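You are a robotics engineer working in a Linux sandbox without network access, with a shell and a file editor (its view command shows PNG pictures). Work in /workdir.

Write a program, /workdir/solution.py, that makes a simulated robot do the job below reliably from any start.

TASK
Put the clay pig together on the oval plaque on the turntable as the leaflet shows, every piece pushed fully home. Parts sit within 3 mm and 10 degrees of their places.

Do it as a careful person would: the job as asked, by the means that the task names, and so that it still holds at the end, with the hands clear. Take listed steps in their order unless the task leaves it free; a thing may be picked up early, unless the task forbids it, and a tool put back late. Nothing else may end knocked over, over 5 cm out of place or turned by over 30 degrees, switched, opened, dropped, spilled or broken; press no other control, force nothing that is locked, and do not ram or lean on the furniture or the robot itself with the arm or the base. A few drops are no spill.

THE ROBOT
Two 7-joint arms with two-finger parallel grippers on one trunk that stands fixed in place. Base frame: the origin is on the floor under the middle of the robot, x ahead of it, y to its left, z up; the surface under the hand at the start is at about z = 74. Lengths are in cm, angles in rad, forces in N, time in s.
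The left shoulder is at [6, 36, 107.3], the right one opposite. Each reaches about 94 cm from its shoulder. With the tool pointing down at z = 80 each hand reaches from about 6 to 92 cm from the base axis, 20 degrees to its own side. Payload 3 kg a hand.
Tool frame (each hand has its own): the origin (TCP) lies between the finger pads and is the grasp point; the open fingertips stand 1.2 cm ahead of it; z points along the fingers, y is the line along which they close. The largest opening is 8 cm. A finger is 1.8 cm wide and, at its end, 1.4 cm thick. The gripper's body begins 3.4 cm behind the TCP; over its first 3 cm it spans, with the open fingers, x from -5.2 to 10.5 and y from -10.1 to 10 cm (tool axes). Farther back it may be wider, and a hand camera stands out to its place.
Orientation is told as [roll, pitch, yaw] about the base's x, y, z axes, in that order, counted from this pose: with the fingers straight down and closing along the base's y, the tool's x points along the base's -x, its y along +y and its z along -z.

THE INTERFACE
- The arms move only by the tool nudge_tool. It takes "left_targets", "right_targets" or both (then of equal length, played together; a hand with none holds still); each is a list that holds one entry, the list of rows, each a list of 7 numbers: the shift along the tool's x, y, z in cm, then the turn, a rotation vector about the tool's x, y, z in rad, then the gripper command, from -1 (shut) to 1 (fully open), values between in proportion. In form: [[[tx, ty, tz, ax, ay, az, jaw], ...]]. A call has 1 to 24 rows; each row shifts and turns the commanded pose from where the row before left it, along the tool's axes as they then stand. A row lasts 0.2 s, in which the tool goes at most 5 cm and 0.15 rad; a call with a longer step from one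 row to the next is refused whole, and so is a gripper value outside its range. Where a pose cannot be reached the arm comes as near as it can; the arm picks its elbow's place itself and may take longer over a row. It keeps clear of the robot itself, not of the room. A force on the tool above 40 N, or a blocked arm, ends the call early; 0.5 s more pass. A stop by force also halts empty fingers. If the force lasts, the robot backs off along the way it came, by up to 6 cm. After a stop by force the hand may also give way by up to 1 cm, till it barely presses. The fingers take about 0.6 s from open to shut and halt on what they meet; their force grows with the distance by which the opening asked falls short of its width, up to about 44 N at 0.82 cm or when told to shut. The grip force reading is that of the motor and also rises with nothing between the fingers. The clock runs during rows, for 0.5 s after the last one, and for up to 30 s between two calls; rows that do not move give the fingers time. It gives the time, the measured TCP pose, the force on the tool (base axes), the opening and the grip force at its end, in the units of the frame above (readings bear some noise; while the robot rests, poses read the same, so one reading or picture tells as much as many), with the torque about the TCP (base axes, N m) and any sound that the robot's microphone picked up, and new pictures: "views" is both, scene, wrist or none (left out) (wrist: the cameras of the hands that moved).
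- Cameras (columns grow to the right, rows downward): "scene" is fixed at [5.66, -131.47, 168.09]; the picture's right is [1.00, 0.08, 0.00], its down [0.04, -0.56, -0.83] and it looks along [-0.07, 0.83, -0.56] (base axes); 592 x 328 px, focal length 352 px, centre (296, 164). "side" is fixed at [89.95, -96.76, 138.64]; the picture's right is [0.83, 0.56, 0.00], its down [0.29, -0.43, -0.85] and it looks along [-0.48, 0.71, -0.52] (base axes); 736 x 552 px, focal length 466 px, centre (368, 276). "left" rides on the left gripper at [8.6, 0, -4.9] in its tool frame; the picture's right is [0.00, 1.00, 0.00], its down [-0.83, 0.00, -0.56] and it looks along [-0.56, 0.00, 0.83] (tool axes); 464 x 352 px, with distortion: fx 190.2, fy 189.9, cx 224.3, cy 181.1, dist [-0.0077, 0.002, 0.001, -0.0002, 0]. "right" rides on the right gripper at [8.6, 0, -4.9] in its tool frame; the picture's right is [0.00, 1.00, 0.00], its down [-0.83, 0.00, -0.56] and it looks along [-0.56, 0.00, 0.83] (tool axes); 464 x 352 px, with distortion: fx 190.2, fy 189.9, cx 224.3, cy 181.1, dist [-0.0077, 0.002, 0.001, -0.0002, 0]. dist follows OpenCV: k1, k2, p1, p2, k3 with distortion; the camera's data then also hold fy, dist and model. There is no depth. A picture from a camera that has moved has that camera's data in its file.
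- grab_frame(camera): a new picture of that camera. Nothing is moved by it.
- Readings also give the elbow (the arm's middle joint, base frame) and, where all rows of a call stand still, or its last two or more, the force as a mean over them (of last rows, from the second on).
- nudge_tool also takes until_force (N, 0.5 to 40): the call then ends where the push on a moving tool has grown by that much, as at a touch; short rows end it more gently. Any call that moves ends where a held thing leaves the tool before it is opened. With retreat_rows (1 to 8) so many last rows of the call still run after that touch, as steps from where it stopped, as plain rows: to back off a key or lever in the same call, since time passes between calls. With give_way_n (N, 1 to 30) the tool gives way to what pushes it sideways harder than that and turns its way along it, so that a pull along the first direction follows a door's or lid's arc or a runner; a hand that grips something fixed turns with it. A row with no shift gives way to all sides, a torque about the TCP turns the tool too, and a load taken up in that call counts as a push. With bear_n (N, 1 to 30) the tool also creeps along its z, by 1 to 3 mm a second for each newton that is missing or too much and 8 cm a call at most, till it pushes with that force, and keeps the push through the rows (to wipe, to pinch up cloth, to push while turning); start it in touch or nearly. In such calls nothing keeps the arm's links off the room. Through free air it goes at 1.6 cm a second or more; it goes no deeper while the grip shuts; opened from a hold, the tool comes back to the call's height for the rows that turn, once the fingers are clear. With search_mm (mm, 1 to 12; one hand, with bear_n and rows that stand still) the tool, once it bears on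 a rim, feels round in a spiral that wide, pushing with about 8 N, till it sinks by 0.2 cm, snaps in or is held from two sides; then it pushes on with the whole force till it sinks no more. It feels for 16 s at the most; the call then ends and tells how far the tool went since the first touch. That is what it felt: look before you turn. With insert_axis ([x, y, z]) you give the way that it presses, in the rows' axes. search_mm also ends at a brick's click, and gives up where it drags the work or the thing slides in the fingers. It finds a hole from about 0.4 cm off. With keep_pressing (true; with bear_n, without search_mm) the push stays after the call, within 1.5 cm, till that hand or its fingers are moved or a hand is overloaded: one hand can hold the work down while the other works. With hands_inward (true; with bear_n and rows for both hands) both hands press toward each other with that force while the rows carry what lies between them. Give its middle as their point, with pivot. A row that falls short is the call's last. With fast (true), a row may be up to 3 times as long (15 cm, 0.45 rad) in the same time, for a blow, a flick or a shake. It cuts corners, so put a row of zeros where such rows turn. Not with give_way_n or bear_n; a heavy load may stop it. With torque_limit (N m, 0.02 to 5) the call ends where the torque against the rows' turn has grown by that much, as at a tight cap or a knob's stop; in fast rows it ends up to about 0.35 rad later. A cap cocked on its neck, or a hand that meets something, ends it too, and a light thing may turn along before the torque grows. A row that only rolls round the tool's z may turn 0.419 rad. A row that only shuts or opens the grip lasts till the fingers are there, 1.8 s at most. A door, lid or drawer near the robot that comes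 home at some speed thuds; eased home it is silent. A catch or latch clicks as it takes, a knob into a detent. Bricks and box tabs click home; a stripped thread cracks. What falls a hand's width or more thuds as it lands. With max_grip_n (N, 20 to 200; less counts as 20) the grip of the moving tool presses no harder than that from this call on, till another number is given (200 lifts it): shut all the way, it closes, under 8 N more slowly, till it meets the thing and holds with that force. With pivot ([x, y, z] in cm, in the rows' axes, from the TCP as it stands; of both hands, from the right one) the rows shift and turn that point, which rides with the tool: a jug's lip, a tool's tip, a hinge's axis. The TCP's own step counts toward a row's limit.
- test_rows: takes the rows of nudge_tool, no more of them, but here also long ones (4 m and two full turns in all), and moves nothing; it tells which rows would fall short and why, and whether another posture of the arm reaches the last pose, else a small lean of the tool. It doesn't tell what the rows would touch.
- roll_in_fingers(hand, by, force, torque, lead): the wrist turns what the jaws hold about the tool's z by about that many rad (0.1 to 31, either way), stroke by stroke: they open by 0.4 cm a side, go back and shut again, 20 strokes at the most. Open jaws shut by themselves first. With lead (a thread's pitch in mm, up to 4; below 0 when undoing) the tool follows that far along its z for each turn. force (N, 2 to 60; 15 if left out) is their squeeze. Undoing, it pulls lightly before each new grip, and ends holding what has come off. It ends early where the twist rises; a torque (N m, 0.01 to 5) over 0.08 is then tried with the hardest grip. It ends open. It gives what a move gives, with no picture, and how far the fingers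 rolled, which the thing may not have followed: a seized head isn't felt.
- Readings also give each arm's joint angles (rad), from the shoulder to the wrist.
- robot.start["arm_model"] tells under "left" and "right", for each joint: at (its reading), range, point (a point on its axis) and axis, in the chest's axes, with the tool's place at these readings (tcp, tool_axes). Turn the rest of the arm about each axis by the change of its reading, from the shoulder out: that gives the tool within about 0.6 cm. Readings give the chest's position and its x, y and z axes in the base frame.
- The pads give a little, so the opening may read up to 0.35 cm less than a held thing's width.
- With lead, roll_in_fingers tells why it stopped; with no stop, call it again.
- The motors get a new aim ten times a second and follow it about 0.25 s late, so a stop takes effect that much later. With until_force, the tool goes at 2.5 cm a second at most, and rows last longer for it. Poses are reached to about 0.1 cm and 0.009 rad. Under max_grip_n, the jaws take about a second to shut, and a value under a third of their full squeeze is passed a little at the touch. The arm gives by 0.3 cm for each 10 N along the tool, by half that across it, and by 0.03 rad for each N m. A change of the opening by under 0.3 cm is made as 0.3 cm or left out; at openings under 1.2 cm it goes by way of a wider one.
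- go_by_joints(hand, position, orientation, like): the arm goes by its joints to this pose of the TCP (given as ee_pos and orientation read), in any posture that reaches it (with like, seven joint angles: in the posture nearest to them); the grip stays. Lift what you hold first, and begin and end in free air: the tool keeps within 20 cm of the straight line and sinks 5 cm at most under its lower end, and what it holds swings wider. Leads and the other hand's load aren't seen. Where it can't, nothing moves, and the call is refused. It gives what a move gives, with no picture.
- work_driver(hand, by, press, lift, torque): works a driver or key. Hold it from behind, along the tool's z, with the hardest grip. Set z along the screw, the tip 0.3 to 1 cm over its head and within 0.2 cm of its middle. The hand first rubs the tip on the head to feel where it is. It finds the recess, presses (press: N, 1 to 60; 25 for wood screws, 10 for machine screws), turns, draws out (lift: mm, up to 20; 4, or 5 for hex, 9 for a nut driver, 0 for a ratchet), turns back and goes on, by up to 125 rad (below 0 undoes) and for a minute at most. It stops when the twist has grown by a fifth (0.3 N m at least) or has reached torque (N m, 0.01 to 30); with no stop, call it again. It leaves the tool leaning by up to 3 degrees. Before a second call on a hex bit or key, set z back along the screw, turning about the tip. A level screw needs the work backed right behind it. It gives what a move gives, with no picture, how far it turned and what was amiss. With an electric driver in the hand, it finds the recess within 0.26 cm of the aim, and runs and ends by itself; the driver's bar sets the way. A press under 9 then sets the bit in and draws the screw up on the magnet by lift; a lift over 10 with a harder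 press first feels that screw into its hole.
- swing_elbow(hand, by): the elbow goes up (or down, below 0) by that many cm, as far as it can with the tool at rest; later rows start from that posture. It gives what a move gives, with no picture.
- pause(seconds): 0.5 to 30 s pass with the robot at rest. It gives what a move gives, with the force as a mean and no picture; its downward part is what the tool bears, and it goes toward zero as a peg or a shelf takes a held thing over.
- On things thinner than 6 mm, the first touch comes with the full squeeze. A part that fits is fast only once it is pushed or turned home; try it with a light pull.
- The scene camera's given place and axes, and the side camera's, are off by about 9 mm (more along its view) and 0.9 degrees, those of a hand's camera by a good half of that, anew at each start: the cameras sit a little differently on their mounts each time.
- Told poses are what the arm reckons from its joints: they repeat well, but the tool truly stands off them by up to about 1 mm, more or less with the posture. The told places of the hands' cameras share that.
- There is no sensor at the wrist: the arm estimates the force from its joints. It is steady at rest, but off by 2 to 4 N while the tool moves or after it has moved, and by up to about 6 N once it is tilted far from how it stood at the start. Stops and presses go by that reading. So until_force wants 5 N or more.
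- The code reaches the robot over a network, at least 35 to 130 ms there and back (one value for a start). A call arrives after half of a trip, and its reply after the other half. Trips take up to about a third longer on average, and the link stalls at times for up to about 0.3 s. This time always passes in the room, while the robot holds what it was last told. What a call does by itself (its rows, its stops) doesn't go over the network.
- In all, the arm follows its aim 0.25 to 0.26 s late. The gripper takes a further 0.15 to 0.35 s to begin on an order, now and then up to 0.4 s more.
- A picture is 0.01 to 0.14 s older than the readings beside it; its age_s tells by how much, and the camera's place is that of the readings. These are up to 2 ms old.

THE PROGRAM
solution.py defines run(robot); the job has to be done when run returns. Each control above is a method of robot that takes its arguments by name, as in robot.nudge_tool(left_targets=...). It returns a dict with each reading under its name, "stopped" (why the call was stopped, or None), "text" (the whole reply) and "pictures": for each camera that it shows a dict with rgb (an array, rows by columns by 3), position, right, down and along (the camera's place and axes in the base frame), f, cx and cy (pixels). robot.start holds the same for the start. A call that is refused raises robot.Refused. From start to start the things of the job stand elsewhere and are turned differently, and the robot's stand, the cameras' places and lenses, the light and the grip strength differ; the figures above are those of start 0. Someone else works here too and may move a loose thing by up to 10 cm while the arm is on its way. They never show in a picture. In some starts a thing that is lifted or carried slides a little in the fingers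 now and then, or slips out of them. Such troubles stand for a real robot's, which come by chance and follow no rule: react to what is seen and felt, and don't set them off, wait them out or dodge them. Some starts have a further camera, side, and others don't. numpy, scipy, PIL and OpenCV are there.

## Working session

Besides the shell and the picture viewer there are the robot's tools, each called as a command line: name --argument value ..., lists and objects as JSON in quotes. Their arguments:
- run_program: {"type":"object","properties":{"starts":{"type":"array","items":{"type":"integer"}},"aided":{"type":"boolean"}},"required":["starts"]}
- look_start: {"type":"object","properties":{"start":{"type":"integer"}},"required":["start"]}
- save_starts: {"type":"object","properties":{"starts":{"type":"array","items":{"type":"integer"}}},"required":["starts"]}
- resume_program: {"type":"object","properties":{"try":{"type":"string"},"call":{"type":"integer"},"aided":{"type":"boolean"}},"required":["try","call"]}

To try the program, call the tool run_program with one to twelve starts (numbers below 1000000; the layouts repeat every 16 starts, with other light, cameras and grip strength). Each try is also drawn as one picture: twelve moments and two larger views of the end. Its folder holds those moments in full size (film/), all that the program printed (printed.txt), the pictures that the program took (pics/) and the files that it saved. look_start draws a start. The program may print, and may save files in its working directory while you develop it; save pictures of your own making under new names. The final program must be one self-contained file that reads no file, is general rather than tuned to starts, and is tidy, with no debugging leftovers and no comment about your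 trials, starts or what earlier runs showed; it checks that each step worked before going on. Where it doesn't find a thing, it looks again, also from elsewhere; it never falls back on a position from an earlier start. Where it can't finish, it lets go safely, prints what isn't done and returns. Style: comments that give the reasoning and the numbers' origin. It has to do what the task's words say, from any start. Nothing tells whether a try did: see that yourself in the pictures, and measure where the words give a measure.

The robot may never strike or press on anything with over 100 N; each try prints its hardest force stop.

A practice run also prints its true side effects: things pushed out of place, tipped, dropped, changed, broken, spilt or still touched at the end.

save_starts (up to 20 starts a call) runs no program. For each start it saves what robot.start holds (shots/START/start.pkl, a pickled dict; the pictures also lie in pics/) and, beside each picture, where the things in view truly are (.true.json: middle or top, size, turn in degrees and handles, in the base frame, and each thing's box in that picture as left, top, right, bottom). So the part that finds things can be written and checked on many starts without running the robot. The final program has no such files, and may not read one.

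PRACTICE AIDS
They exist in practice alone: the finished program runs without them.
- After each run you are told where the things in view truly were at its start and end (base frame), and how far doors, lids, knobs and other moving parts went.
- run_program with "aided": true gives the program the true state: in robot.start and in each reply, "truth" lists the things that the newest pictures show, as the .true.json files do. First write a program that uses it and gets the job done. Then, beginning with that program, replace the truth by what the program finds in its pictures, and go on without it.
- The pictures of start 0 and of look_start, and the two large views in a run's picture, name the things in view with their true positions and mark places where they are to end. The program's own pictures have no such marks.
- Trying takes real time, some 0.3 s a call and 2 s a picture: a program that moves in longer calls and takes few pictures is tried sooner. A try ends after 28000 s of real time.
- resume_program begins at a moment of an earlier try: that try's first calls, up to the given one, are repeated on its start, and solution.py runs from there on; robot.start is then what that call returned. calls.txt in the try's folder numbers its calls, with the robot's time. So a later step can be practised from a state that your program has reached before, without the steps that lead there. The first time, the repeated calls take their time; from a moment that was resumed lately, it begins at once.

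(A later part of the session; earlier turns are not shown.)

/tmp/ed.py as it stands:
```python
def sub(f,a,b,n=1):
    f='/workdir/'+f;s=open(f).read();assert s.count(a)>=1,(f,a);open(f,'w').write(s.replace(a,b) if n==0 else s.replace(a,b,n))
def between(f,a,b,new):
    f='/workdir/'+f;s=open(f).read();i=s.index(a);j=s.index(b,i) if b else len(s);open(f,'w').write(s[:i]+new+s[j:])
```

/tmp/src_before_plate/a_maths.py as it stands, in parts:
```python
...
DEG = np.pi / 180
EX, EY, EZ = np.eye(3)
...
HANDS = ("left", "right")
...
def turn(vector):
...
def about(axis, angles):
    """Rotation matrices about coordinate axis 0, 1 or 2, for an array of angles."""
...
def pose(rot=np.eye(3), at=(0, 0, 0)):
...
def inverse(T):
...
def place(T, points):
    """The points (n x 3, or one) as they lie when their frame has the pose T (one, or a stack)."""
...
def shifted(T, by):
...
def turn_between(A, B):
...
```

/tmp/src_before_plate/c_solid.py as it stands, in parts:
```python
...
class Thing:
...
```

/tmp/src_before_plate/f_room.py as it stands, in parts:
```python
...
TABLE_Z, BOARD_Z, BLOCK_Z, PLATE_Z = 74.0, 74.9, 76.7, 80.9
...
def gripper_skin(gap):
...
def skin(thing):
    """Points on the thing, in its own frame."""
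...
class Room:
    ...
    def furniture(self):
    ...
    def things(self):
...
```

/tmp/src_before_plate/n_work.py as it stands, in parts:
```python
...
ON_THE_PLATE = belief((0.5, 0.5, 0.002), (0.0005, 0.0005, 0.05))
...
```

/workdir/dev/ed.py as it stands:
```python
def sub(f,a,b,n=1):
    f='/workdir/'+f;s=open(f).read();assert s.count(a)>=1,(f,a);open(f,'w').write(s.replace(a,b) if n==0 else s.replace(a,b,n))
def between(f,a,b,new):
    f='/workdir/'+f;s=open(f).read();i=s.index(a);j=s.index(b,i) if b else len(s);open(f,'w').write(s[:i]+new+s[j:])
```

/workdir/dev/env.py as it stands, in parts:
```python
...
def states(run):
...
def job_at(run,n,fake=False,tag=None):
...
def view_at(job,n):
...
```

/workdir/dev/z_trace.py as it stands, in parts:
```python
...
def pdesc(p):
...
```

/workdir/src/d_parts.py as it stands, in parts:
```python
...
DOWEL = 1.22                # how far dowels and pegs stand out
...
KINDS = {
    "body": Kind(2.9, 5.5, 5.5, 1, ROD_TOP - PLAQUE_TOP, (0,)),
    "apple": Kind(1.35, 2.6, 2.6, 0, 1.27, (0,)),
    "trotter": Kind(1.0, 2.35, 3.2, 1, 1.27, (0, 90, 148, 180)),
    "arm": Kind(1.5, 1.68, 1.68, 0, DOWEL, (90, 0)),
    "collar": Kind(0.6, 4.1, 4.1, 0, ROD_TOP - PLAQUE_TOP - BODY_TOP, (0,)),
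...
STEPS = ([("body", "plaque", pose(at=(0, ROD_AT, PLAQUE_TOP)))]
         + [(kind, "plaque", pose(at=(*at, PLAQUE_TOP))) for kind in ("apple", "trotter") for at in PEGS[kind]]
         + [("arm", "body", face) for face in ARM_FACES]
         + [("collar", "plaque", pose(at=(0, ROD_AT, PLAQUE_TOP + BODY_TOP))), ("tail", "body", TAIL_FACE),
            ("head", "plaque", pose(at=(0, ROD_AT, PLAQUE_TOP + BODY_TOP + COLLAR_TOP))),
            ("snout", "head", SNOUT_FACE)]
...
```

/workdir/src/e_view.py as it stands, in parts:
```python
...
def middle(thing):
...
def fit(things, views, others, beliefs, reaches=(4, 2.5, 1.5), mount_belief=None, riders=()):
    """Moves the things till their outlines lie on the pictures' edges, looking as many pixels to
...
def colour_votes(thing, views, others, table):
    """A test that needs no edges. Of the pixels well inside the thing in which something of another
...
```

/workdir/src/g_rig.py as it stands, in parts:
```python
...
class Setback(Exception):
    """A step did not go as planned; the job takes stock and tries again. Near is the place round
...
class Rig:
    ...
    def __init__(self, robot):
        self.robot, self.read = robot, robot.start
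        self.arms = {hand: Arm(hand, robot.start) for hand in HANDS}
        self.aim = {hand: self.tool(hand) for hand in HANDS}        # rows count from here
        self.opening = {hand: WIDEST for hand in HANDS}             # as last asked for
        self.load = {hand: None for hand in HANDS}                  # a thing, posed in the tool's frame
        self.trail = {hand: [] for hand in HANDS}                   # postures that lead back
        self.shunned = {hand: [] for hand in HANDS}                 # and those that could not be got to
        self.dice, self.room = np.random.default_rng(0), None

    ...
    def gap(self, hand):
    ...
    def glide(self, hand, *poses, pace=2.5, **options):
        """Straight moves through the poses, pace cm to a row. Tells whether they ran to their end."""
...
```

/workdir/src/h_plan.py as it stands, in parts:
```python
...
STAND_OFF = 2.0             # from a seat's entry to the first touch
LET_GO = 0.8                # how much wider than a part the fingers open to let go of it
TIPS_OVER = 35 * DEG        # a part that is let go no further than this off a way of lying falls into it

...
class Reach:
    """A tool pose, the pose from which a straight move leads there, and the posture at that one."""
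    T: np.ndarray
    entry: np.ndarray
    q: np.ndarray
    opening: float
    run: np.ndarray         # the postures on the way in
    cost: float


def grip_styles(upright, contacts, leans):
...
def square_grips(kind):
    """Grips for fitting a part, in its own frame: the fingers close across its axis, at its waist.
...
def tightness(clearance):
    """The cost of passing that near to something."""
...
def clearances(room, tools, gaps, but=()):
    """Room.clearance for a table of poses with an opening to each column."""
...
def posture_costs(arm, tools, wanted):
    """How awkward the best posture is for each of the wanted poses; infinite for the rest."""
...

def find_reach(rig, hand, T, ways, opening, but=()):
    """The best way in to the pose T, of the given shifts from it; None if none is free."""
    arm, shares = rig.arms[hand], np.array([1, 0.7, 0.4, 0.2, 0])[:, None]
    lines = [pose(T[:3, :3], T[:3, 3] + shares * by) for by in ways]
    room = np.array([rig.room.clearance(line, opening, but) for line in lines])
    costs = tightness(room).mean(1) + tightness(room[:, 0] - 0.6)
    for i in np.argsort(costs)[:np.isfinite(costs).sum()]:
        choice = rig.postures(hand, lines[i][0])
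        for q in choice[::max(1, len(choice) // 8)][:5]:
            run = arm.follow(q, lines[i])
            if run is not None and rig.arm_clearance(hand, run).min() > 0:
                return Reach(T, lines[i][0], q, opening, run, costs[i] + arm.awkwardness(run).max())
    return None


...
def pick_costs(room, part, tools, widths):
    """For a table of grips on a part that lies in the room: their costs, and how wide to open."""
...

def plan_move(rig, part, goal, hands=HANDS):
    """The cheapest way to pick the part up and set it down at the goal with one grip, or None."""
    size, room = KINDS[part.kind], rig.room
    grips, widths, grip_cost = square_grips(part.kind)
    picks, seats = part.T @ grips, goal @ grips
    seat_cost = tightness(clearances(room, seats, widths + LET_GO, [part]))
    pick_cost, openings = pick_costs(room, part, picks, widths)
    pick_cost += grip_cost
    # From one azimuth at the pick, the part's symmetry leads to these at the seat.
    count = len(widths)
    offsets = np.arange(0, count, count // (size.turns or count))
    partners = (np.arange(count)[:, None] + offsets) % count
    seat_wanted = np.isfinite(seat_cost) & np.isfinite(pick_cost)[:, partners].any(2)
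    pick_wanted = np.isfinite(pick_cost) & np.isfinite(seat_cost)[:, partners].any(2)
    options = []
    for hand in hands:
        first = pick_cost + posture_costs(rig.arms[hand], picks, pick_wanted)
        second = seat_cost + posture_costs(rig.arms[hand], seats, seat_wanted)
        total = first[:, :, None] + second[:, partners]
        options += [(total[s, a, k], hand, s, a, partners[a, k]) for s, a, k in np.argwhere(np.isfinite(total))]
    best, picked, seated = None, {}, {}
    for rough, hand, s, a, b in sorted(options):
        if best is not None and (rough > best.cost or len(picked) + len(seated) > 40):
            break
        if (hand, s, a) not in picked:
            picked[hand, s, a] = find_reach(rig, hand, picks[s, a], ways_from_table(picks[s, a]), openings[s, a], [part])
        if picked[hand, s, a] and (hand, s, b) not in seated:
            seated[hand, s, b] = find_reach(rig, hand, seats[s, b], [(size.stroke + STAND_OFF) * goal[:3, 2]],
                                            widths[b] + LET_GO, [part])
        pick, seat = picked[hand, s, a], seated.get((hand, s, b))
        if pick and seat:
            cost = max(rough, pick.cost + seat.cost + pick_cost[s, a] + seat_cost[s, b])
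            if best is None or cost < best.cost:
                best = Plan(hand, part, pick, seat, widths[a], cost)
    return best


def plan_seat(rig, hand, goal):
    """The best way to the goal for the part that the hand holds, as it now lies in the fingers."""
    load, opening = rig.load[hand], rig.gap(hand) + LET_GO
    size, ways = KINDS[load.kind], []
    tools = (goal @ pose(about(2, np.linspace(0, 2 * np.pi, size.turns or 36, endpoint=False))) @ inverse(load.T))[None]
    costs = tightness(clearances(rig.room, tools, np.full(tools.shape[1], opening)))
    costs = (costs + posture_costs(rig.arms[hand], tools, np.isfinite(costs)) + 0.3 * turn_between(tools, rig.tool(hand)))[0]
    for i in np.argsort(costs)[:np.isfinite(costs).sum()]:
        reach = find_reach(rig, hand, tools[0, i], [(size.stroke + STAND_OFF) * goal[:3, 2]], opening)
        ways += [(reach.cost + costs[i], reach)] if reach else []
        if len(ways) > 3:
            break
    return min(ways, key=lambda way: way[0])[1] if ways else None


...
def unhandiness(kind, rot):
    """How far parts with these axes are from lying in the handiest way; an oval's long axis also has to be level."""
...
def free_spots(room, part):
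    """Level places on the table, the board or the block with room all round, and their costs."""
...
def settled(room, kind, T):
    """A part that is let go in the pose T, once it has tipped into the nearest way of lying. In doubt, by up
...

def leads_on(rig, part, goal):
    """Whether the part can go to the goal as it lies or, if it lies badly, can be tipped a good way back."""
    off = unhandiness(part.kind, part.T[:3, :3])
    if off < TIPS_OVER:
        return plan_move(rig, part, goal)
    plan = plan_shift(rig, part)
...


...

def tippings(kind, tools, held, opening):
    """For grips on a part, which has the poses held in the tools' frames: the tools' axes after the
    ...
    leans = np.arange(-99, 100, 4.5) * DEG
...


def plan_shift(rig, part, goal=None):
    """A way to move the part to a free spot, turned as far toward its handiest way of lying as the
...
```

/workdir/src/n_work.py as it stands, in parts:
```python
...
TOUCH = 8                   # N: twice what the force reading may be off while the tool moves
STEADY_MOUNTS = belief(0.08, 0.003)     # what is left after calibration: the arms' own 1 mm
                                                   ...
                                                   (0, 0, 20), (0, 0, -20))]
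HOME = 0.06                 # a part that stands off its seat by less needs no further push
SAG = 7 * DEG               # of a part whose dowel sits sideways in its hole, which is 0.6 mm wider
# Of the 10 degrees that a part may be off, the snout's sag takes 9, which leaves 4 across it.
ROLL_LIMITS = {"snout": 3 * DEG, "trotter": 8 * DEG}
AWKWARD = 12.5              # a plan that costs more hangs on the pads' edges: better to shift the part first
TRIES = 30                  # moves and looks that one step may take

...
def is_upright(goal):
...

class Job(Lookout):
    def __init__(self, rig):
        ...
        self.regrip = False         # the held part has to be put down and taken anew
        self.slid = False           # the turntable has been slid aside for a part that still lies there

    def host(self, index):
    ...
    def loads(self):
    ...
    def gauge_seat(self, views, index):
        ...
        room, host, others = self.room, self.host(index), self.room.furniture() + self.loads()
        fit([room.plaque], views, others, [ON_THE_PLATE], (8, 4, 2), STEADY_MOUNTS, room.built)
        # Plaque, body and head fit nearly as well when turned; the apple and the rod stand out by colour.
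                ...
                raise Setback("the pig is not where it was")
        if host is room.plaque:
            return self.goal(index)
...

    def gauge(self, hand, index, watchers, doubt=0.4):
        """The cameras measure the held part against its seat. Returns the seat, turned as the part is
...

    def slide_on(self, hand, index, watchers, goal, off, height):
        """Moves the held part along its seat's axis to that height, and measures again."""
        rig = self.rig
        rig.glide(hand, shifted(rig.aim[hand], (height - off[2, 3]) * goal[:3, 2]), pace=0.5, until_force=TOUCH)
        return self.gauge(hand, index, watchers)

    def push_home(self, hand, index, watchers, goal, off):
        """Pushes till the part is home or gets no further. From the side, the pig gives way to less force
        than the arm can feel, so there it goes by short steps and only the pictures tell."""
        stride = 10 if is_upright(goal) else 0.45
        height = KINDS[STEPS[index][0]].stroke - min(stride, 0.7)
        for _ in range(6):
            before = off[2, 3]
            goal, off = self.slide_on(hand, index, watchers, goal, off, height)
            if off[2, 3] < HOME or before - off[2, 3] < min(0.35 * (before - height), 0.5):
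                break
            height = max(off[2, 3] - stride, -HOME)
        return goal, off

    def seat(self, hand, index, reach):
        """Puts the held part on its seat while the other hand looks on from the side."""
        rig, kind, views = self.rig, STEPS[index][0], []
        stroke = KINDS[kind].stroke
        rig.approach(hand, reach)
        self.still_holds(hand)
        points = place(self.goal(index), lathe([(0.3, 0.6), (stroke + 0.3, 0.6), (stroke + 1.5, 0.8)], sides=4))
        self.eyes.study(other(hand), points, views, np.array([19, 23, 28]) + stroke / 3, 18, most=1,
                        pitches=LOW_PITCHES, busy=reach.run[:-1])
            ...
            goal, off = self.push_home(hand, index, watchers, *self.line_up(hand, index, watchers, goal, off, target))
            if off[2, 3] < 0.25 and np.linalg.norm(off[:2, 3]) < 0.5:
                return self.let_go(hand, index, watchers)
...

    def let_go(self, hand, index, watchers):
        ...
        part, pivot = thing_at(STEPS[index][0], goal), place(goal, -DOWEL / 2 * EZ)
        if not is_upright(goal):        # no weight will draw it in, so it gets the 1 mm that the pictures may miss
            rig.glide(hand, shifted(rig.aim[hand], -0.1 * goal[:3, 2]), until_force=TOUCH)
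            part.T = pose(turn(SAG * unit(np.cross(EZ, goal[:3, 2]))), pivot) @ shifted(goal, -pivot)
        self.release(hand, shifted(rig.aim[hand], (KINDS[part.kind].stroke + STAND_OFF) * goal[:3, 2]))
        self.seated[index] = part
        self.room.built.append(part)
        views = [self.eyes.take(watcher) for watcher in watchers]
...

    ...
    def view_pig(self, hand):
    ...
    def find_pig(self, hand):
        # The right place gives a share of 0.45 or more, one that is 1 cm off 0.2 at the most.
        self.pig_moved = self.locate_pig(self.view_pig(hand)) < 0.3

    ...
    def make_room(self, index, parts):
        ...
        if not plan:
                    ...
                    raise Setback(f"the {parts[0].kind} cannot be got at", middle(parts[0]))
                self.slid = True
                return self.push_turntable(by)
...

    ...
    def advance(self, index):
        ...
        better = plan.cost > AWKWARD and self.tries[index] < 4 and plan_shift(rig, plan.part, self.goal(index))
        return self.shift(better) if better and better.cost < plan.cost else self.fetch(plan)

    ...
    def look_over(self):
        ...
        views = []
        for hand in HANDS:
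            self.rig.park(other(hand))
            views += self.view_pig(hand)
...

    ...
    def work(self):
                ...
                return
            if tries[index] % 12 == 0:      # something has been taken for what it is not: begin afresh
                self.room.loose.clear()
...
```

```bash
cd /workdir && export OPENBLAS_NUM_THREADS=1 && cat > /tmp/e.py <<'E'
exec(open('/workdir/dev/ed.py').read())
between('src/n_work.py','    def slide_on(self','    def seat(self','''    def slide_on(self, hand, index, watchers, goal, off, height):
        """Moves the held part along its seat's axis to that height, and measures again. Where the plate has
        spun under the push, the part turns after it, about the piece of its dowel that is in the hole."""
        rig, aim = self.rig, self.rig.aim[hand]
        if is_askew(goal, off):
            pivot = place(goal @ off, -(DOWEL + off[2, 3]) / 2 * EZ)
            aim = pose(goal[:3, :3] @ (goal @ off)[:3, :3].T, pivot) @ shifted(aim, -pivot)
        rig.glide(hand, shifted(aim, (height - off[2, 3]) * goal[:3, 2]), pace=0.5, until_force=TOUCH)
        return self.gauge(hand, index, watchers)

    def push_home(self, hand, index, watchers, goal, off):
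        """Pushes till the part is home or gets no further. From the side, the pig gives way to less force
        than the arm can feel, so there it goes by short steps and only the pictures tell."""
        stride = 10 if is_upright(goal) else 0.45
        height = KINDS[STEPS[index][0]].stroke - min(stride, 0.7)
        for _ in range(6):
            before = off[2, 3]
            goal, off = self.slide_on(hand, index, watchers, goal, off, height)
            if off[2, 3] < HOME or before - off[2, 3] < min(0.35 * (before - height), 0.5):
                break
            height = max(off[2, 3] - stride, -HOME / 2)
        for _ in range(2):
            if off[2, 3] < NEARLY_HOME and is_askew(goal, off):
                goal, off = self.slide_on(hand, index, watchers, goal, off, min(off[2, 3], 0))
        return goal, off

''')
sub('src/n_work.py','if off[2, 3] < 0.25 and','if off[2, 3] < NEARLY_HOME and')
sub('src/n_work.py','''HOME = 0.06                 # a part that stands off its seat by less needs no further push
''','''HOME = 0.06                 # a part that stands off its seat by less needs no further push
NEARLY_HOME = 0.25          # one that gets no further counts as in if it stands off by less
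''')
sub('src/n_work.py','''class Job(Lookout):''','''def is_askew(goal, off):
    """Whether a dowel is off its hole's direction, or rolled, by more than the pictures may be wrong."""
    return not is_upright(goal) and turn_between(off, np.eye(4)) > 2.5 * DEG


class Job(Lookout):''')
between('src/n_work.py','        if not is_upright(goal):        # no weight','            part.T = pose(turn(SAG','''        if not is_upright(goal):
            # A dowel that is let go against its hole's side rolls down it, so it is laid on the bottom first.
            # It also gets the 1 mm that the pictures may miss; not an ear, where that would spin the plate.
            by = 0.13 * EZ if part.kind == "ear" else 0.07 * EZ + 0.09 * goal[:3, 2]
            rig.glide(hand, shifted(rig.aim[hand], -by), until_force=TOUCH)
''')
E
python3 /tmp/e.py; cat > /tmp/t6.py <<'E'
exec(open('/workdir/dev/env.py').read())
# share of the pig's outline in the seat gauges
for run in sys.argv[1:]:
    out=[]
    for n,tag,S in states(run):
        if tag=='let_go' or (run.endswith('59') and tag=='gauge' and 410<n<420):
            job=job_at(run,n,False,tag);room=job.room;k=n+1 if tag=='gauge' else n-1
            V=[view_at(job,m) for m in (k,k+1) if job.rp.calls[m][0]=='grab_frame']
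            f,c=fit([room.plaque],V,room.furniture()+job.loads(),[ON_THE_PLATE],(8,4,2),STEADY_MOUNTS,room.built)[0]
            out.append(f'{"!"*(tag=="gauge")}{f/c:.2f}/{c:.0f}')
    print(run,*out,flush=True)
E
python3 /tmp/t6.py 024_start59 024_start60 024_start54 024_start63 024_start48
```

```text
024_start59 0.72/345 0.51/291 0.62/499 0.55/309 0.60/652 0.58/706 0.54/684 !0.12/754 !0.14/826 0.54/815 0.51/812 0.64/868 0.58/802 0.62/469 0.59/770
024_start60 0.70/320 0.47/262 0.58/380 0.44/414 0.64/639 0.59/677 0.55/573 0.52/923 0.59/692 0.64/792 0.54/831 0.60/347 0.57/764
024_start54 0.64/310 0.50/307 0.59/386 0.44/240 0.53/581 0.61/672 0.58/838 0.56/929 0.56/822 0.45/616 0.44/733 0.53/345 0.49/795
024_start63 0.67/331 0.67/221 0.64/337 0.58/312 0.65/681 0.64/463 0.61/800 0.54/894 0.60/823 0.60/689 0.55/536 0.56/272
024_start48 0.66/322 0.52/357 0.56/482 0.54/321 0.49/539 0.57/710 0.58/702 0.48/987 0.60/806 0.45/837
```

```bash
cd /workdir && export OPENBLAS_NUM_THREADS=1 && cat > /tmp/e.py <<'E'
exec(open('/workdir/dev/ed.py').read())
H='src/h_plan.py'
sub(H,'''    run: np.ndarray         # the postures on the way in
    cost: float
''','''    run: np.ndarray         # the postures on the way in
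    cost: float
    onward: float = 0       # for a place to rest: the cost of taking the part on from there
''')
sub(H,'''def find_reach(rig, hand, T, ways, opening, but=()):''','''def find_reach(rig, hand, T, ways, opening, but=(), daring=0):''')
sub(H,'''for line in lines])
    costs''','''for line in lines]) + daring
    costs''')
between(H,'def plan_move(','    pick_cost += grip_cost','''def seating_grips(rig, part, goal):
    """Those of the square grips with which the hand has room at the goal, and the cost of that room."""
    grips, widths, grip_cost = square_grips(part.kind)
    seat_cost = tightness(clearances(rig.room, goal @ grips, widths + LET_GO, [part]) + rig.daring)
    styles = np.isfinite(seat_cost).any(1)
    return grips[styles], widths, grip_cost[styles], seat_cost[styles]


def plan_move(rig, part, goal, choice=None):
    """The cheapest way to pick the part up and set it down at the goal with one grip, or None."""
    size, room = KINDS[part.kind], rig.room
    grips, widths, grip_cost, seat_cost = choice or seating_grips(rig, part, goal)
    if not len(grips):
        return None
    picks, seats = part.T @ grips, goal @ grips
    pick_cost, openings = pick_costs(room, part, picks, widths)
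''')
sub(H,'''    for hand in hands:
        first = pick_cost''','''    for hand in HANDS:
        first = pick_cost''')
sub(H,'''widths[b] + LET_GO, [part])
        pick, seat''','''widths[b] + LET_GO, [part], rig.daring)
        pick, seat''')
sub(H,'''    """The best way to the goal for the part that the hand holds, as it now lies in the fingers."""
    load, opening = rig.load[hand], rig.gap(hand) + LET_GO
''','''    """The best way to the goal for the part that the hand holds, as it now lies in the fingers. That is
    1 mm off the plan, or so, which the gripper's boxes have to spare."""
    load, opening, daring = rig.load[hand], rig.gap(hand) + LET_GO, rig.daring + 0.1
''')
sub(H,'np.full(tools.shape[1], opening)))','np.full(tools.shape[1], opening)) + daring)')
sub(H,'''[(size.stroke + STAND_OFF) * goal[:3, 2]], opening)''','''[(size.stroke + STAND_OFF) * goal[:3, 2]], opening, (), daring)''')
between(H,'def leads_on(','def tippings','''def onward_cost(rig, part, goal, choice):
    """Of taking the part to the goal as it lies; if it lies badly, nothing so long as it can be tipped a good way back."""
    off = unhandiness(part.kind, part.T[:3, :3])
    if off < TIPS_OVER:
        plan = plan_move(rig, part, goal, choice)
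        return plan.cost if plan else np.inf
    plan = plan_shift(rig, part)
    left = unhandiness(part.kind, (plan.seat.T @ inverse(plan.pick.T) @ part.T)[:3, :3]) if plan else off
    return 0 if left < off - 60 * DEG else np.inf


def find_rest(rig, hand, part, held, rot, opening, goal=None):
    """A way to put down the part, which has the pose held in the tool's frame, on a free spot, with
    the tool's axes rot but turned about the vertical; if it can be, so that it can go on to the goal.
    Each turn is tried low down and on the block, beside which the palm can get lower than the part."""
    room, lies, found = rig.room, part.T, []
    spots, costs = free_spots(room, part)
    costs = costs + rig.dice.uniform(0, 40 * rig.daring, len(costs))
    order = np.argsort(costs)
    order = np.r_[order[spots[order, 2] != BLOCK_Z][:54:3], order[spots[order, 2] == BLOCK_Z][:14:2]]
    if not len(order):
        return None
    spots, rots = spots[order], about(2, np.arange(0, 360, 30) * DEG) @ rot
    points = place(pose(rots) @ held, skin(part))
    lowest = np.minimum(points[..., 2].min(1), (gripper_skin(opening) @ rot[2]).min() - 0.12)
    tools = pose(rots, spots[:, None] - np.c_[points.mean(1)[:, :2], lowest])
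    costs = costs[order, None] + tightness(clearances(room, tools, np.full(len(rots), opening), [part]))
    costs += posture_costs(rig.arms[hand], tools, np.isfinite(costs))
    levels = [np.where((spots[:, 2:] == BLOCK_Z) == raised, costs, np.inf) for raised in (False, True)]
    options = sorted((cost, level[:, i].argmin(), i) for level in levels for i, cost in enumerate(level.min(0)) if cost < np.inf)
    choice = goal is not None and seating_grips(rig, part, goal)
    for _, spot, i in options:
        reach = find_reach(rig, hand, tools[spot, i], [5 * EZ], opening, [part])
        if reach and choice:
            part.T = settled(room, part.kind, reach.T @ held).T
            reach.onward, part.T = onward_cost(rig, part, goal, choice), lies
        if reach and reach.onward < AWKWARD:
            return reach
        found += [reach] if reach else []
    return min(found, key=lambda reach: reach.onward, default=None)


''')
sub(H,'''TIPS_OVER = 35''','''AWKWARD = 12.5              # a plan that costs more hangs on the pads' edges: better to shift the part first
TIPS_OVER = 35''')
W='src/n_work.py'
sub(W,'''AWKWARD = 12.5              # a plan that costs more hangs on the pads' edges: better to shift the part first
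''','')
sub(W,'''if better and better.cost < plan.cost else''','''if better and max(better.cost, better.seat.onward + 1) < plan.cost else''')
sub(W,'''            if tries[index] % 12 == 0: ''','''            self.rig.daring = 0.1 * (tries[index] > 6)
            if tries[index] % 12 == 0: ''')
sub('src/g_rig.py','''        self.dice, self.room =''','''        self.daring = 0     # once a step drags on, the hand may come that much nearer to the pig
        self.dice, self.room =''')
between(W,'        fit([room.plaque], views, others, [ON_THE_PLATE], (8, 4, 2), STEADY','        if host is room.plaque','''        found, count = fit([room.plaque], views, others, [ON_THE_PLATE], (8, 4, 2), STEADY_MOUNTS, room.built)[0]
        # Plaque, body and head fit nearly as well when turned; the apple and the rod stand out by colour.
        marks = [Thing("rod", room.plaque.solids[1:2], room.plaque.T)] if not room.built else room.built[1:2]
        votes = [colour_votes(thing, views, others + [t for t in room.things() if t is not thing], room.meets_table)
                 for thing in marks]
        if found < 0.8 * PIG_FIT * (count - 50) or any(no > max(1.5 * yes, 40) for yes, no in votes):
            self.pig_moved = True
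            raise Setback("the pig is not where it was")
''')
sub(W,'''        # The right place gives a share of 0.45 or more, one that is 1 cm off 0.2 at the most.
''','')
sub(W,'self.view_pig(hand)) < 0.3','self.view_pig(hand)) < PIG_FIT')
sub(W,'''TRIES = 30 ''','''PIG_FIT = 0.3               # of the pig's outline, half finds its edges at the right place, and a fifth 1 cm off it
TRIES = 30 ''')
E
python3 /tmp/e.py; grep -n 'leads_on\|hands=' src/*.py dev/*.py; cat > /tmp/t2.py <<'E'
exec(open('/workdir/dev/env.py').read())
for run,ns in (('024_start63',(621,641,659)),('024_start62',(619,636)),('024_start61',(612,)),('024_start54',(532,)),('024_start59',(379,))):
  for n in ns:
    job=job_at(run,n+1,True,'advance')
    rig=job.rig;room=job.room;i=len(room.built);job.rig.daring=0
    part=[p for p in room.loose if p.kind==STEPS[i][0]][0];goal=job.goal(i);c=time.process_time()
    p=plan_move(rig,part,goal)
    print(run,n,middle(part),pdesc(p),f'{time.process_time()-c:.0f}s');c=time.process_time()
    p=plan_shift(rig,part,goal)
    print('    ->',pdesc(p),p and (p.seat.T[:3,3].round(1),p.seat.onward),f'{time.process_time()-c:.0f}s',flush=True)
E
python3 /tmp/t2.py
```

```text
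024_start63 621 [ 70.98 -20.63  75.72] right hat c15.0 w1.8 op3.4 pick el59/az-172/cam-172 c1.0 seat el15/az115/cam-65 c1.9 9s
    -> right hat c2.2 w1.9 op3.5 pick el90/az0/cam-172 c0.3 seat el90/az0/cam158 c0.3 (array([ 62.1, -24.8,  78.3]), np.float64(11.655207286129222)) 17s
024_start63 641 [ 80.78 -20.91  74.82] None 8s
    -> right hat c2.2 w1.9 op3.5 pick el90/az0/cam-169 c0.3 seat el90/az0/cam131 c0.3 (array([ 62.2, -26.6,  78.3]), np.float64(11.821850146155846)) 16s
024_start63 659 [ 80.63 -20.75  74.82] right hat c21.9 w1.8 op3.4 pick el81/az-110/cam71 c2.9 seat el-7/az-5/cam175 c6.5 8s
    -> right hat c2.2 w1.9 op3.5 pick el90/az0/cam-109 c0.4 seat el90/az0/cam131 c0.3 (array([ 62.2, -26.6,  78.3]), np.float64(11.503253375138552)) 15s
024_start62 619 [ 51.9  -19.08  75.72] left hat c13.8 w1.8 op3.4 pick el36/az13/cam13 c1.7 seat el37/az-120/cam60 c1.0 8s
    -> right hat c2.2 w1.9 op3.5 pick el90/az0/cam13 c0.4 seat el90/az0/cam-167 c0.3 (array([ 61.1, -28.1,  78.3]), np.float64(13.388403901193279)) 17s
024_start62 636 [ 61.35 -25.99  77.52] left hat c13.0 w1.8 op3.4 pick el29/az12/cam12 c1.9 seat el45/az-90/cam90 c1.5 9s
    -> right hat c2.2 w1.9 op3.5 pick el90/az0/cam-168 c0.3 seat el90/az0/cam12 c0.3 (array([ 61.1, -28.1,  78.3]), np.float64(13.406260340808497)) 21s
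024_start61 612 [ 41.58 -39.07  75.72] right hat c17.9 w1.8 op3.4 pick el59/az8/cam-172 c3.9 seat el15/az104/cam103 c1.9 9s
    -> right hat c2.2 w1.9 op3.5 pick el90/az0/cam-172 c0.8 seat el90/az0/cam-112 c0.3 (array([ 51.8, -41.5,  78.3]), np.float64(11.829397295487912)) 10s
024_start54 532 [ 53.99 -37.41  75.48] None 1s
    -> right ear c7.4 w2.2 op3.8 pick el90/az0/cam158 c0.8 seat el90/az0/cam-82 c0.6 (array([ 59.7, -37.4,  78.1]), np.float64(10.24627717626797)) 1s
024_start59 379 [ 63.59 -23.31  75.57] None 1s
    -> right tail c11.2 w3.5 op5.1 pick el81/az-178/cam2 c1.2 seat el86/az122/cam-58 c0.6 (array([ 76.1, -36.3,  75.4]), inf) 5s
```

```bash
cd /workdir && export OPENBLAS_NUM_THREADS=1 && cat dev/t_off.py | head -60; (LIMIT=280 timeout 500 python3 dev/t_off.py 15 > /tmp/o15.txt 2>&1 &  LIMIT=280 timeout 500 python3 dev/t_off.py 11 > /tmp/o11.txt 2>&1; wait); tail -3 /tmp/o15.txt /tmp/o11.txt | cut -c1-400; cat offlog
```

```text
exec(open('/workdir/dev/env.py').read())
# dry run of the flow on the kinematic stand-in, with vision stubbed out
import os,traceback,faulthandler
faulthandler.dump_traceback_later(float(os.environ.get("LIMIT",3000)),exit=True)
install()
fit=lambda things,*a,**k:np.full((len(things),2),100.)
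colour_votes=lambda *a:np.array([50.,0]);Job.find_furniture=lambda j:0;Job.settle_furniture=lambda j,v:0;Job.find_parts=lambda j,*a,**k:0;Job.survey=lambda j:[];read_tokens=read_nostrils=read_cleft=lambda *a:True
f0=Job.fetch;l0=Job.lay_down
def fetch(j,p): fk.width=lambda h:p.width-.1 if h==p.hand else 0;f0(j,p)
def lay(j,h,reach=None):
    k=j.rig.load[h].kind;r0=Job.release;got=[]
    def rel(j,h,a): got.append(j.held(h).T);r0(j,h,a)
    Job.release=rel
    n=len(j.room.loose)
    try: spot=l0(j,h,reach)
    finally: Job.release=r0
    if len(j.room.loose)>n: return
    T=got[0];tilt=np.degrees(np.arccos(T[2,2]));rest=min({'trotter':(0,90,180),'snout':(90,180)}.get(k,KINDS[k].tilts[:1]),key=lambda r:abs(r-tilt));m=SHAPES[k][0].middle;c=place(T,m)
    R=turn(unit(np.cross(EZ,T[:3,2])+1e-9*EX)*(rest-tilt)*DEG)@T[:3,:3];R=frame_from(R[:,2],np.cross(R[:,2],EZ)) if k=='ear' else R
    p=thing_at(k,pose(R,c-R@m));p.T[2,3]+=j.room.floor(c)-place(p.T,skin(p))[:,2].min();j.room.loose.append(p);return spot
Job.fetch=fetch;Job.lay_down=lay;TRIES=8
for s in map(int,sys.argv[1:]):
    os.makedirs(f'/workdir/runs/000_off{s}_',exist_ok=True);sys.stdout=open(f'/workdir/runs/000_off{s}_/log.txt','w',buffering=1)
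    fk=Fake(s);job=Job(Rig(Wrap(fk)));job.room=job.rig.room=true_room(s);c=time.process_time()
    for t in job.room.loose:
        if t.kind=='trotter' and abs(t.T[2,2])<.1: t.T=t.T@pose(about(2,np.pi/2))
    try: job.work();job.finish()
    except Exception: P(traceback.format_exc())
    P('END',len(job.room.built),round(job.rig.read['t']),round(time.process_time()-c))
#!/bin/bash
for s in "$@"; do echo -n "$s: "; ./lg off${s}_ | tr '\n' ' ' | sed -E 's/ (insp|make|lay_|sear|ok)//g; s/ ?@[0-9]+:?//g; s/ mo:[^ ]*//g; s/ se:c[^ ]*//g; s/\*//g; s/ way_[0-9.]+s_None/ w-/g; s/(body|apple|trotter|arm|collar|tail|head|snout|ear|hat)/\1/g'| cut -c1-600; echo; donetail: option used in invalid context -- 3
```

```bash
cd /workdir && cat /tmp/o15.txt /tmp/o11.txt | tail -n 12 | cut -c1-300; ./offlog 15 11
```

```text
15:  body x65 apple w- x40 trotter x115 trotter PROV sh:l6.7 lay x103 arm PROV x82 arm w- x112 collar sh:l12.1 lay x52 tail x114 head x105 snout x96 ear PROV x113 ear x50 hat sh:r8.2 lay x108 end look_ <END 13 789 137> 

11:  body x65 apple x105 trotter w- w- x68 trotter PROV sh:l5.9 lay x49 arm PROV x61 arm w- w- x58 collar x52 tail sh:- sh:- sh:r9.4 sh:r9.4 sh:r9.4 sh:r9.4 sh:r9.4 sl:0] push find sh:- sh:r9.4 sh:r6.6 lay push find sh:- sh:- sh:r9.4 sh:r9.4 sh:r9.4 sh:r9.4 sl:0] push find sh:r9.4 lay push find x84 head w- w- x59 snout x117 ear PROV sh:r6.2 lay x98 ear sh:r8.5 lay x106 hat x108 end look_ <END 13 1035 169> 
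```

```bash
cd /workdir && export OPENBLAS_NUM_THREADS=1 && cat > /tmp/e.py <<'E'
exec(open('/workdir/dev/ed.py').read())
W='src/n_work.py'
sub(W,'''        self.slid = False           # the turntable has been slid aside for a part that still lies there''','''        self.slid = None            # the kind of part for which the turntable has been slid aside, till it is fetched''')
sub(W,'''        self.slid = False
''','''        self.slid = None if self.slid == part.kind else self.slid
''')
sub(W,'self.slid = True','self.slid = parts[0].kind')
E
python3 /tmp/e.py; ./build_x e11; python3 -c "import ast;ast.parse(open('solution.py').read())"; cp -r src bak/src_025
```

```text
(no output)
```

run_program --starts '[79,64,78,75,68,65]' --aided true

```text
start 79: the program ran to its end; ended at 1234 s after 818 calls; force stops 1, the hardest at 40 N; side effects: none; picture: runs/025_start79/film.png
truly, at the start (base frame, cm): clay arm middle [46.4, -29.5, 75.7], turned 75.0 degrees; clay arm middle [60.3, -33.7, 75.7], turned 41.0 degrees; curly clay tail middle [55.2, -34.7, 75.6], turned 23.0 degrees; clay pig body middle [67.1, 28.0, 77.6], turned -90.0 degrees; clay collar middle [42.9, 12.5, 75.2], turned 178.0 degrees; clay snout middle [47.1, -17.1, 76.2], turned 133.0 degrees; pointed clay hat middle [70.7, -20.7, 75.8], turned 11.0 degrees; clay ear middle [72.5, -17.1, 75.5], turned -5.0 degrees; clay ear middle [70.3, -36.6, 75.5], turned 45.0 degrees; clay pig head middle [67.1, 39.0, 77.2], turned -90.0 degrees; clay trotter middle [67.6, 20.4, 75.9], turned 101.0 degrees; clay trotter middle [49.1, 39.7, 75.9], turned -147.0 degrees; clay apple middle [51.0, 18.5, 76.1], turned -75.0 degrees; dowel block middle [59.1, -23.0, 75.8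], turned -90.0 degrees; oval clay plaque middle [60.1, 5.0, 85.9], turned -90.0 degrees; figure turntable plate middle [60.1, 5.0, 80.3], turned to 0.0 degrees (shut 0.0, open 360.0)
truly, at the end (base frame, cm): clay arm middle [59.7, 2.6, 86.1], turned -30.0 degrees; clay arm middle [58.7, 7.3, 86.1], turned -128.0 degrees; curly clay tail middle [64.4, 6.0, 84.4], turned 112.0 degrees; clay pig body middle [61.3, 5.4, 85.0], turned -79.0 degrees; clay collar middle [61.4, 5.3, 88.3], turned 13.0 degrees; clay snout middle [58.9, 4.9, 91.0], turned 100.0 degrees; pointed clay hat middle [61.4, 5.3, 94.4], turned -61.0 degrees; clay ear middle [60.9, 8.0, 93.0], turned 100.0 degrees; clay ear middle [61.9, 2.7, 93.0], turned 100.0 degrees; clay pig head middle [61.5, 5.4, 91.2], turned -80.0 degrees; clay trotter middle [56.1, 7.0, 83.3], turned -80.0 degrees; clay trotter middle [57.2, 1.8, 83.3], turned -79.0 degrees; clay apple middle [61.4, -0.5, 83.5], turned 29.0 degrees; dowel block middle [59.1, -23.0, 75.8], turned -90.0 degrees; oval clay plaque middle [60.2, 5.1, 85.9], turned -78.0 degrees
truly, parts that move: figure turntable plate turns from 0 (shut) to 360 (open) degrees: 0 at the start, 0 to 11.6 on the way, 11.5 at the end

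start 64: the program ran to its end; ended at 1111 s after 739 calls; force stops 0; side effects: none; picture: runs/025_start64/film.png
truly, at the start (base frame, cm): clay arm middle [47.9, -26.5, 76.0], turned -102.0 degrees; clay arm middle [75.4, -32.4, 75.7], turned 146.0 degrees; clay pig body middle [72.1, 23.0, 77.6], turned -90.0 degrees; clay collar middle [73.7, 15.0, 75.4], turned 116.0 degrees; clay snout middle [51.3, -22.8, 76.2], turned 179.0 degrees; pointed clay hat middle [52.6, -29.5, 76.9], turned -30.0 degrees; clay ear middle [76.0, -39.6, 75.5], turned 125.0 degrees; clay ear middle [75.7, -36.0, 75.5], turned 17.0 degrees; clay pig head middle [72.1, 34.0, 77.2], turned -90.0 degrees; clay trotter middle [56.5, 40.8, 75.9], turned 61.0 degrees; clay trotter middle [79.7, 8.4, 75.9], turned -107.0 degrees; clay apple middle [79.7, 37.9, 76.1], turned 115.0 degrees; oval clay plaque middle [65.1, 0.0, 85.9], turned -90.0 degrees; figure turntable plate middle [65.1, 0.0, 80.3], turned to 0.0 degrees (shut 0.0, open 360.0); dowel block middle [64.1, -28.0, 75.8], turned -90.0 degrees; figure turntable middle [65.1, 0.0, 77.1], turned -90.0 degrees
truly, at the end (base frame, cm): clay arm middle [64.6, -2.2, 86.1], turned 134.0 degrees; clay arm middle [64.2, 2.5, 86.1], turned -134.0 degrees; curly clay tail middle [69.7, 0.6, 84.4], turned 106.0 degrees; clay pig body middle [66.6, 0.4, 85.0], turned -85.0 degrees; clay collar middle [66.6, 0.4, 88.3], turned 110.0 degrees; clay snout middle [64.1, 0.1, 91.0], turned -85.0 degrees; pointed clay hat middle [66.6, 0.3, 94.4], turned 34.0 degrees; clay ear middle [66.4, 3.0, 93.0], turned 95.0 degrees; clay ear middle [66.9, -2.3, 93.0], turned 95.0 degrees; clay pig head middle [66.7,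 0.3, 91.2], turned -85.0 degrees; clay trotter middle [62.1, -2.6, 83.3], turned -85.0 degrees; clay trotter middle [61.7, 2.5, 83.3], turned -84.0 degrees; clay apple middle [66.0, -5.4, 83.5], turned -29.0 degrees; dowel block middle [64.1, -28.0, 75.8], turned -90.0 degrees
truly, parts that move: figure turntable plate turns from 0 (shut) to 360 (open) degrees: 0 at the start, -3.4 to 8.9 on the way, 3 at the end

start 78: the program ran to its end; ended at 1329 s after 901 calls; force stops 0; side effects: none; picture: runs/025_start78/film.png
truly, at the start (base frame, cm): clay arm middle [52.1, -28.1, 75.7], turned -114.0 degrees; clay arm middle [74.4, -29.4, 75.7], turned 154.0 degrees; curly clay tail middle [79.6, -32.9, 75.6], turned -29.0 degrees; clay pig body middle [72.1, 23.0, 77.6], turned -90.0 degrees; clay collar middle [49.8, 22.3, 75.4], turned -115.0 degrees; clay snout middle [50.1, -35.0, 76.2], turned -1.0 degrees; pointed clay hat middle [52.2, -19.0, 75.8], turned -103.0 degrees; clay ear middle [80.7, -6.2, 75.5], turned -79.0 degrees; clay ear middle [52.9, -23.8, 75.5], turned 71.0 degrees; clay pig head middle [72.1, 34.0, 77.2], turned -90.0 degrees; clay trotter middle [64.6, 27.7, 75.9], turned 49.0 degrees; clay trotter middle [58.9, 24.5, 75.9], turned 144.0 degrees; clay apple middle [62.8, 37.2, 76.1], turned 14.0 degrees; dowel block middle [64.1, -28.0, 75.8], turned -90.0 degrees; oval clay plaque middle [65.1, 0.0, 85.9], turned -90.0 degrees; figure turntable plate middle [65.1, 0.0, 80.3], turned to 0.0 degrees (shut 0.0, open 360.0)
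truly, at the end (base frame, cm): clay arm middle [65.4, -1.7, 86.1], turned 0.0 degrees; clay arm middle [62.3, 1.9, 86.1], turned -98.0 degrees; curly clay tail middle [67.8, 3.6, 84.4], turned 142.0 degrees; clay pig body middle [65.5, 1.5, 85.0], turned -49.0 degrees; clay collar middle [65.5, 1.6, 88.3], turned -78.0 degrees; clay snout middle [63.4, 0.0, 91.0], turned -53.0 degrees; pointed clay hat middle [65.5, 1.5, 94.4], turned 57.0 degrees; clay ear middle [63.9, 3.7, 93.0], turned 127.0 degrees; clay ear middle [67.1, -0.6, 93.0], turned 127.0 degrees; clay pig head middle [65.5, 1.6, 91.2], turned -53.0 degrees; clay trotter middle [60.2, 0.3, 83.3], turned -50.0 degrees; clay trotter middle [63.6, -3.6, 83.3], turned -49.0 degrees; clay apple middle [68.3, -3.5, 83.5], turned 78.0 degrees; dowel block middle [64.1, -28.0, 75.8], turned -90.0 degrees
truly, parts that move: figure turntable plate turns from 0 (shut) to 360 (open) degrees: 0 at the start, -1.1 to 44.2 on the way, 41 at the end

start 75: the program ran to its end; ended at 1101 s after 704 calls; force stops 0; side effects: none; picture: runs/025_start75/film.png
truly, at the start (base frame, cm): clay arm middle [44.5, -37.7, 75.7], turned -79.0 degrees; clay arm middle [59.0, -42.6, 75.7], turned 124.0 degrees; curly clay tail middle [63.5, -22.7, 75.6], turned 3.0 degrees; clay pig body middle [62.1, 23.0, 77.6], turned -90.0 degrees; clay collar middle [70.3, 27.7, 75.4], turned -63.0 degrees; clay snout middle [68.1, -13.2, 76.2], turned -16.0 degrees; pointed clay hat middle [42.0, -16.9, 76.9], turned -157.0 degrees; clay ear middle [71.2, -8.0, 75.5], turned -77.0 degrees; clay ear middle [64.0, -17.3, 75.5], turned 152.0 degrees; clay pig head middle [62.1, 34.0, 77.2], turned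 -90.0 degrees; clay trotter middle [48.5, 17.8, 75.9], turned 94.0 degrees; clay trotter middle [68.3, 40.3, 75.9], turned 147.0 degrees; clay apple middle [41.8, 18.8, 76.1], turned -101.0 degrees; oval clay plaque middle [55.1, 0.0, 85.9], turned -90.0 degrees; dowel block middle [54.1, -28.0, 75.8], turned -90.0 degrees; figure turntable plate middle [55.1, 0.0, 80.3], turned to 0.0 degrees (shut 0.0, open 360.0)
truly, at the end (base frame, cm): clay arm middle [53.8, 2.4, 86.1], turned -114.0 degrees; clay arm middle [53.8, -2.4, 86.1], turned -41.0 degrees; curly clay tail middle [59.1, 0.0, 84.4], turned 90.0 degrees; clay pig body middle [56.0, 0.0, 85.0], turned -90.0 degrees; clay collar middle [56.0, 0.0, 88.3], turned -66.0 degrees; clay snout middle [53.5, -0.1, 91.0], turned 91.0 degrees; pointed clay hat middle [56.1, -0.1, 94.4], turned -160.0 degrees; clay ear middle [56.0, 2.6, 93.0], turned 91.0 degrees; clay ear middle [56.2, -2.7, 93.0], turned 91.0 degrees; clay pig head middle [56.1, 0.0, 91.2], turned -89.0 degrees; clay trotter middle [51.3, 2.6, 83.3], turned -88.0 degrees; clay trotter middle [51.3, -2.6, 83.3], turned -90.0 degrees; clay apple middle [54.9, -5.7, 83.5], turned -164.0 degrees; dowel block middle [54.1, -28.0, 75.8], turned -90.0 degrees
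truly, parts that move: figure turntable plate turns from 0 (shut) to 360 (open) degrees: 0 at the start, -2.2 to 2.4 on the way, -0.8 at the end

start 68: the program ran to its end; ended at 1384 s after 783 calls; force stops 0; side effects: none; picture: runs/025_start68/film.png
truly, at the start (base frame, cm): clay arm middle [58.3, -26.4, 75.7], turned 98.0 degrees; clay arm middle [85.0, -22.2, 75.7], turned 12.0 degrees; curly clay tail middle [83.0, -26.7, 75.6], turned -39.0 degrees; clay pig body middle [77.1, 28.0, 77.6], turned -90.0 degrees; clay collar middle [85.0, 16.1, 75.4], turned -140.0 degrees; clay snout middle [87.0, 1.1, 75.3], turned -32.0 degrees; pointed clay hat middle [79.7, -17.5, 76.9], turned -99.0 degrees; clay ear middle [87.1, -15.3, 75.9], turned 33.0 degrees; clay ear middle [69.3, -36.5, 75.5], turned -31.0 degrees; clay pig head middle [77.1, 39.0, 77.2], turned -90.0 degrees; clay trotter middle [62.7, 37.2, 75.9], turned -116.0 degrees; clay trotter middle [65.0, 32.4, 75.9], turned -169.0 degrees; clay apple middle [55.5, 18.5, 76.1], turned 72.0 degrees; oval clay plaque middle [70.1, 5.0, 85.9], turned -90.0 degrees; dowel block middle [69.1, -23.0, 75.8], turned -90.0 degrees; figure turntable plate middle [70.1, 5.0, 80.3], turned to 0.0 degrees (shut 0.0, open 360.0)
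truly, at the end (base frame, cm): clay arm middle [69.2, 2.3, 86.1], turned -41.0 degrees; clay arm middle [69.1, 7.1, 86.1], turned -139.0 degrees; curly clay tail middle [73.3, -27.6, 77.4], turned 54.0 degrees; clay pig body middle [71.3, 4.7, 85.0], turned -90.0 degrees; clay collar middle [71.3, 4.7, 88.3], turned -135.0 degrees; clay snout middle [87.0, 1.1, 75.3], turned -32.0 degrees; pointed clay hat middle [79.7, -17.5, 76.9], turned -99.0 degrees; clay ear middle [69.3, -36.5, 75.5], turned -31.0 degrees; clay pig head middle [77.1, 39.0, 77.2], turned -90.0 degrees; clay trotter middle [66.5, 7.3, 83.3], turned -91.0 degrees; clay trotter middle [66.6, 2.1, 83.3], turned -90.0 degrees; clay apple middle [70.2, -0.9, 83.5], turned 144.0 degrees
truly, parts that move: figure turntable plate turns from 0 (shut) to 360 (open) degrees: 0 at the start, -0.6 to 4.1 on the way, 1.8 at the end

start 65: the program ran to its end; ended at 1264 s after 798 calls; force stops 0; side effects: none; picture: runs/025_start65/film.png
truly, at the start (base frame, cm): clay arm middle [38.2, -18.0, 76.0], turned 19.0 degrees; clay arm middle [37.9, -29.8, 76.0], turned -118.0 degrees; curly clay tail middle [66.0, -35.6, 75.6], turned 40.0 degrees; clay pig body middle [62.1, 13.0, 77.6], turned -90.0 degrees; clay collar middle [41.4, 19.0, 75.4], turned 174.0 degrees; clay snout middle [43.8, -26.4, 76.2], turned 65.0 degrees; pointed clay hat middle [66.3, -27.9, 76.9], turned 149.0 degrees; clay ear middle [55.5, -51.2, 75.5], turned 56.0 degrees; clay ear middle [67.2, -32.0, 75.5], turned -85.0 degrees; clay pig head middle [62.1, 24.0, 77.2], turned -90.0 degrees; clay trotter middle [50.6, 18.6, 75.9], turned -37.0 degrees; clay trotter middle [36.0, 9.2,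 75.1], turned -150.0 degrees; clay apple middle [56.1, 28.5, 76.1], turned 143.0 degrees; oval clay plaque middle [55.1, -10.0, 85.9], turned -90.0 degrees; figure turntable plate middle [55.1, -10.0, 80.3], turned to 0.0 degrees (shut 0.0, open 360.0); dowel block middle [54.1, -38.0, 75.8], turned -90.0 degrees
truly, at the end (base frame, cm): clay arm middle [53.6, -7.9, 86.1], turned 22.0 degrees; clay arm middle [54.8, -12.5, 86.1], turned -37.0 degrees; curly clay tail middle [59.4, -8.8, 84.4], turned 105.0 degrees; clay pig body middle [56.3, -9.6, 85.0], turned -75.0 degrees; clay collar middle [56.4, -9.6, 88.3], turned 175.0 degrees; clay snout middle [53.9, -10.2, 91.0], turned 104.0 degrees; pointed clay hat middle [56.4, -9.6, 94.4], turned 131.0 degrees; clay ear middle [57.1, -12.2, 93.0], turned -80.0 degrees; clay ear middle [55.8, -7.0, 93.0], turned 104.0 degrees; clay pig head middle [56.5, -9.6, 91.2], turned -76.0 degrees; clay trotter middle [52.5, -13.4, 83.3], turned -76.0 degrees; clay trotter middle [51.1, -8.3, 83.3], turned -75.0 degrees; clay apple middle [56.8, -15.5, 83.5], turned 106.0 degrees; dowel block middle [54.1, -38.0, 75.8], turned -90.0 degrees; oval clay plaque middle [55.3, -9.9, 85.9], turned -75.0 degrees; figure turntable plate middle [55.1, -10.0, 80.3], turned to 15.0 degrees (shut 0.0, open 360.0)
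truly, parts that move: figure turntable plate turns from 0 (shut) to 360 (open) degrees: 0 at the start, -0.3 to 16 on the way, 15 at the end
```

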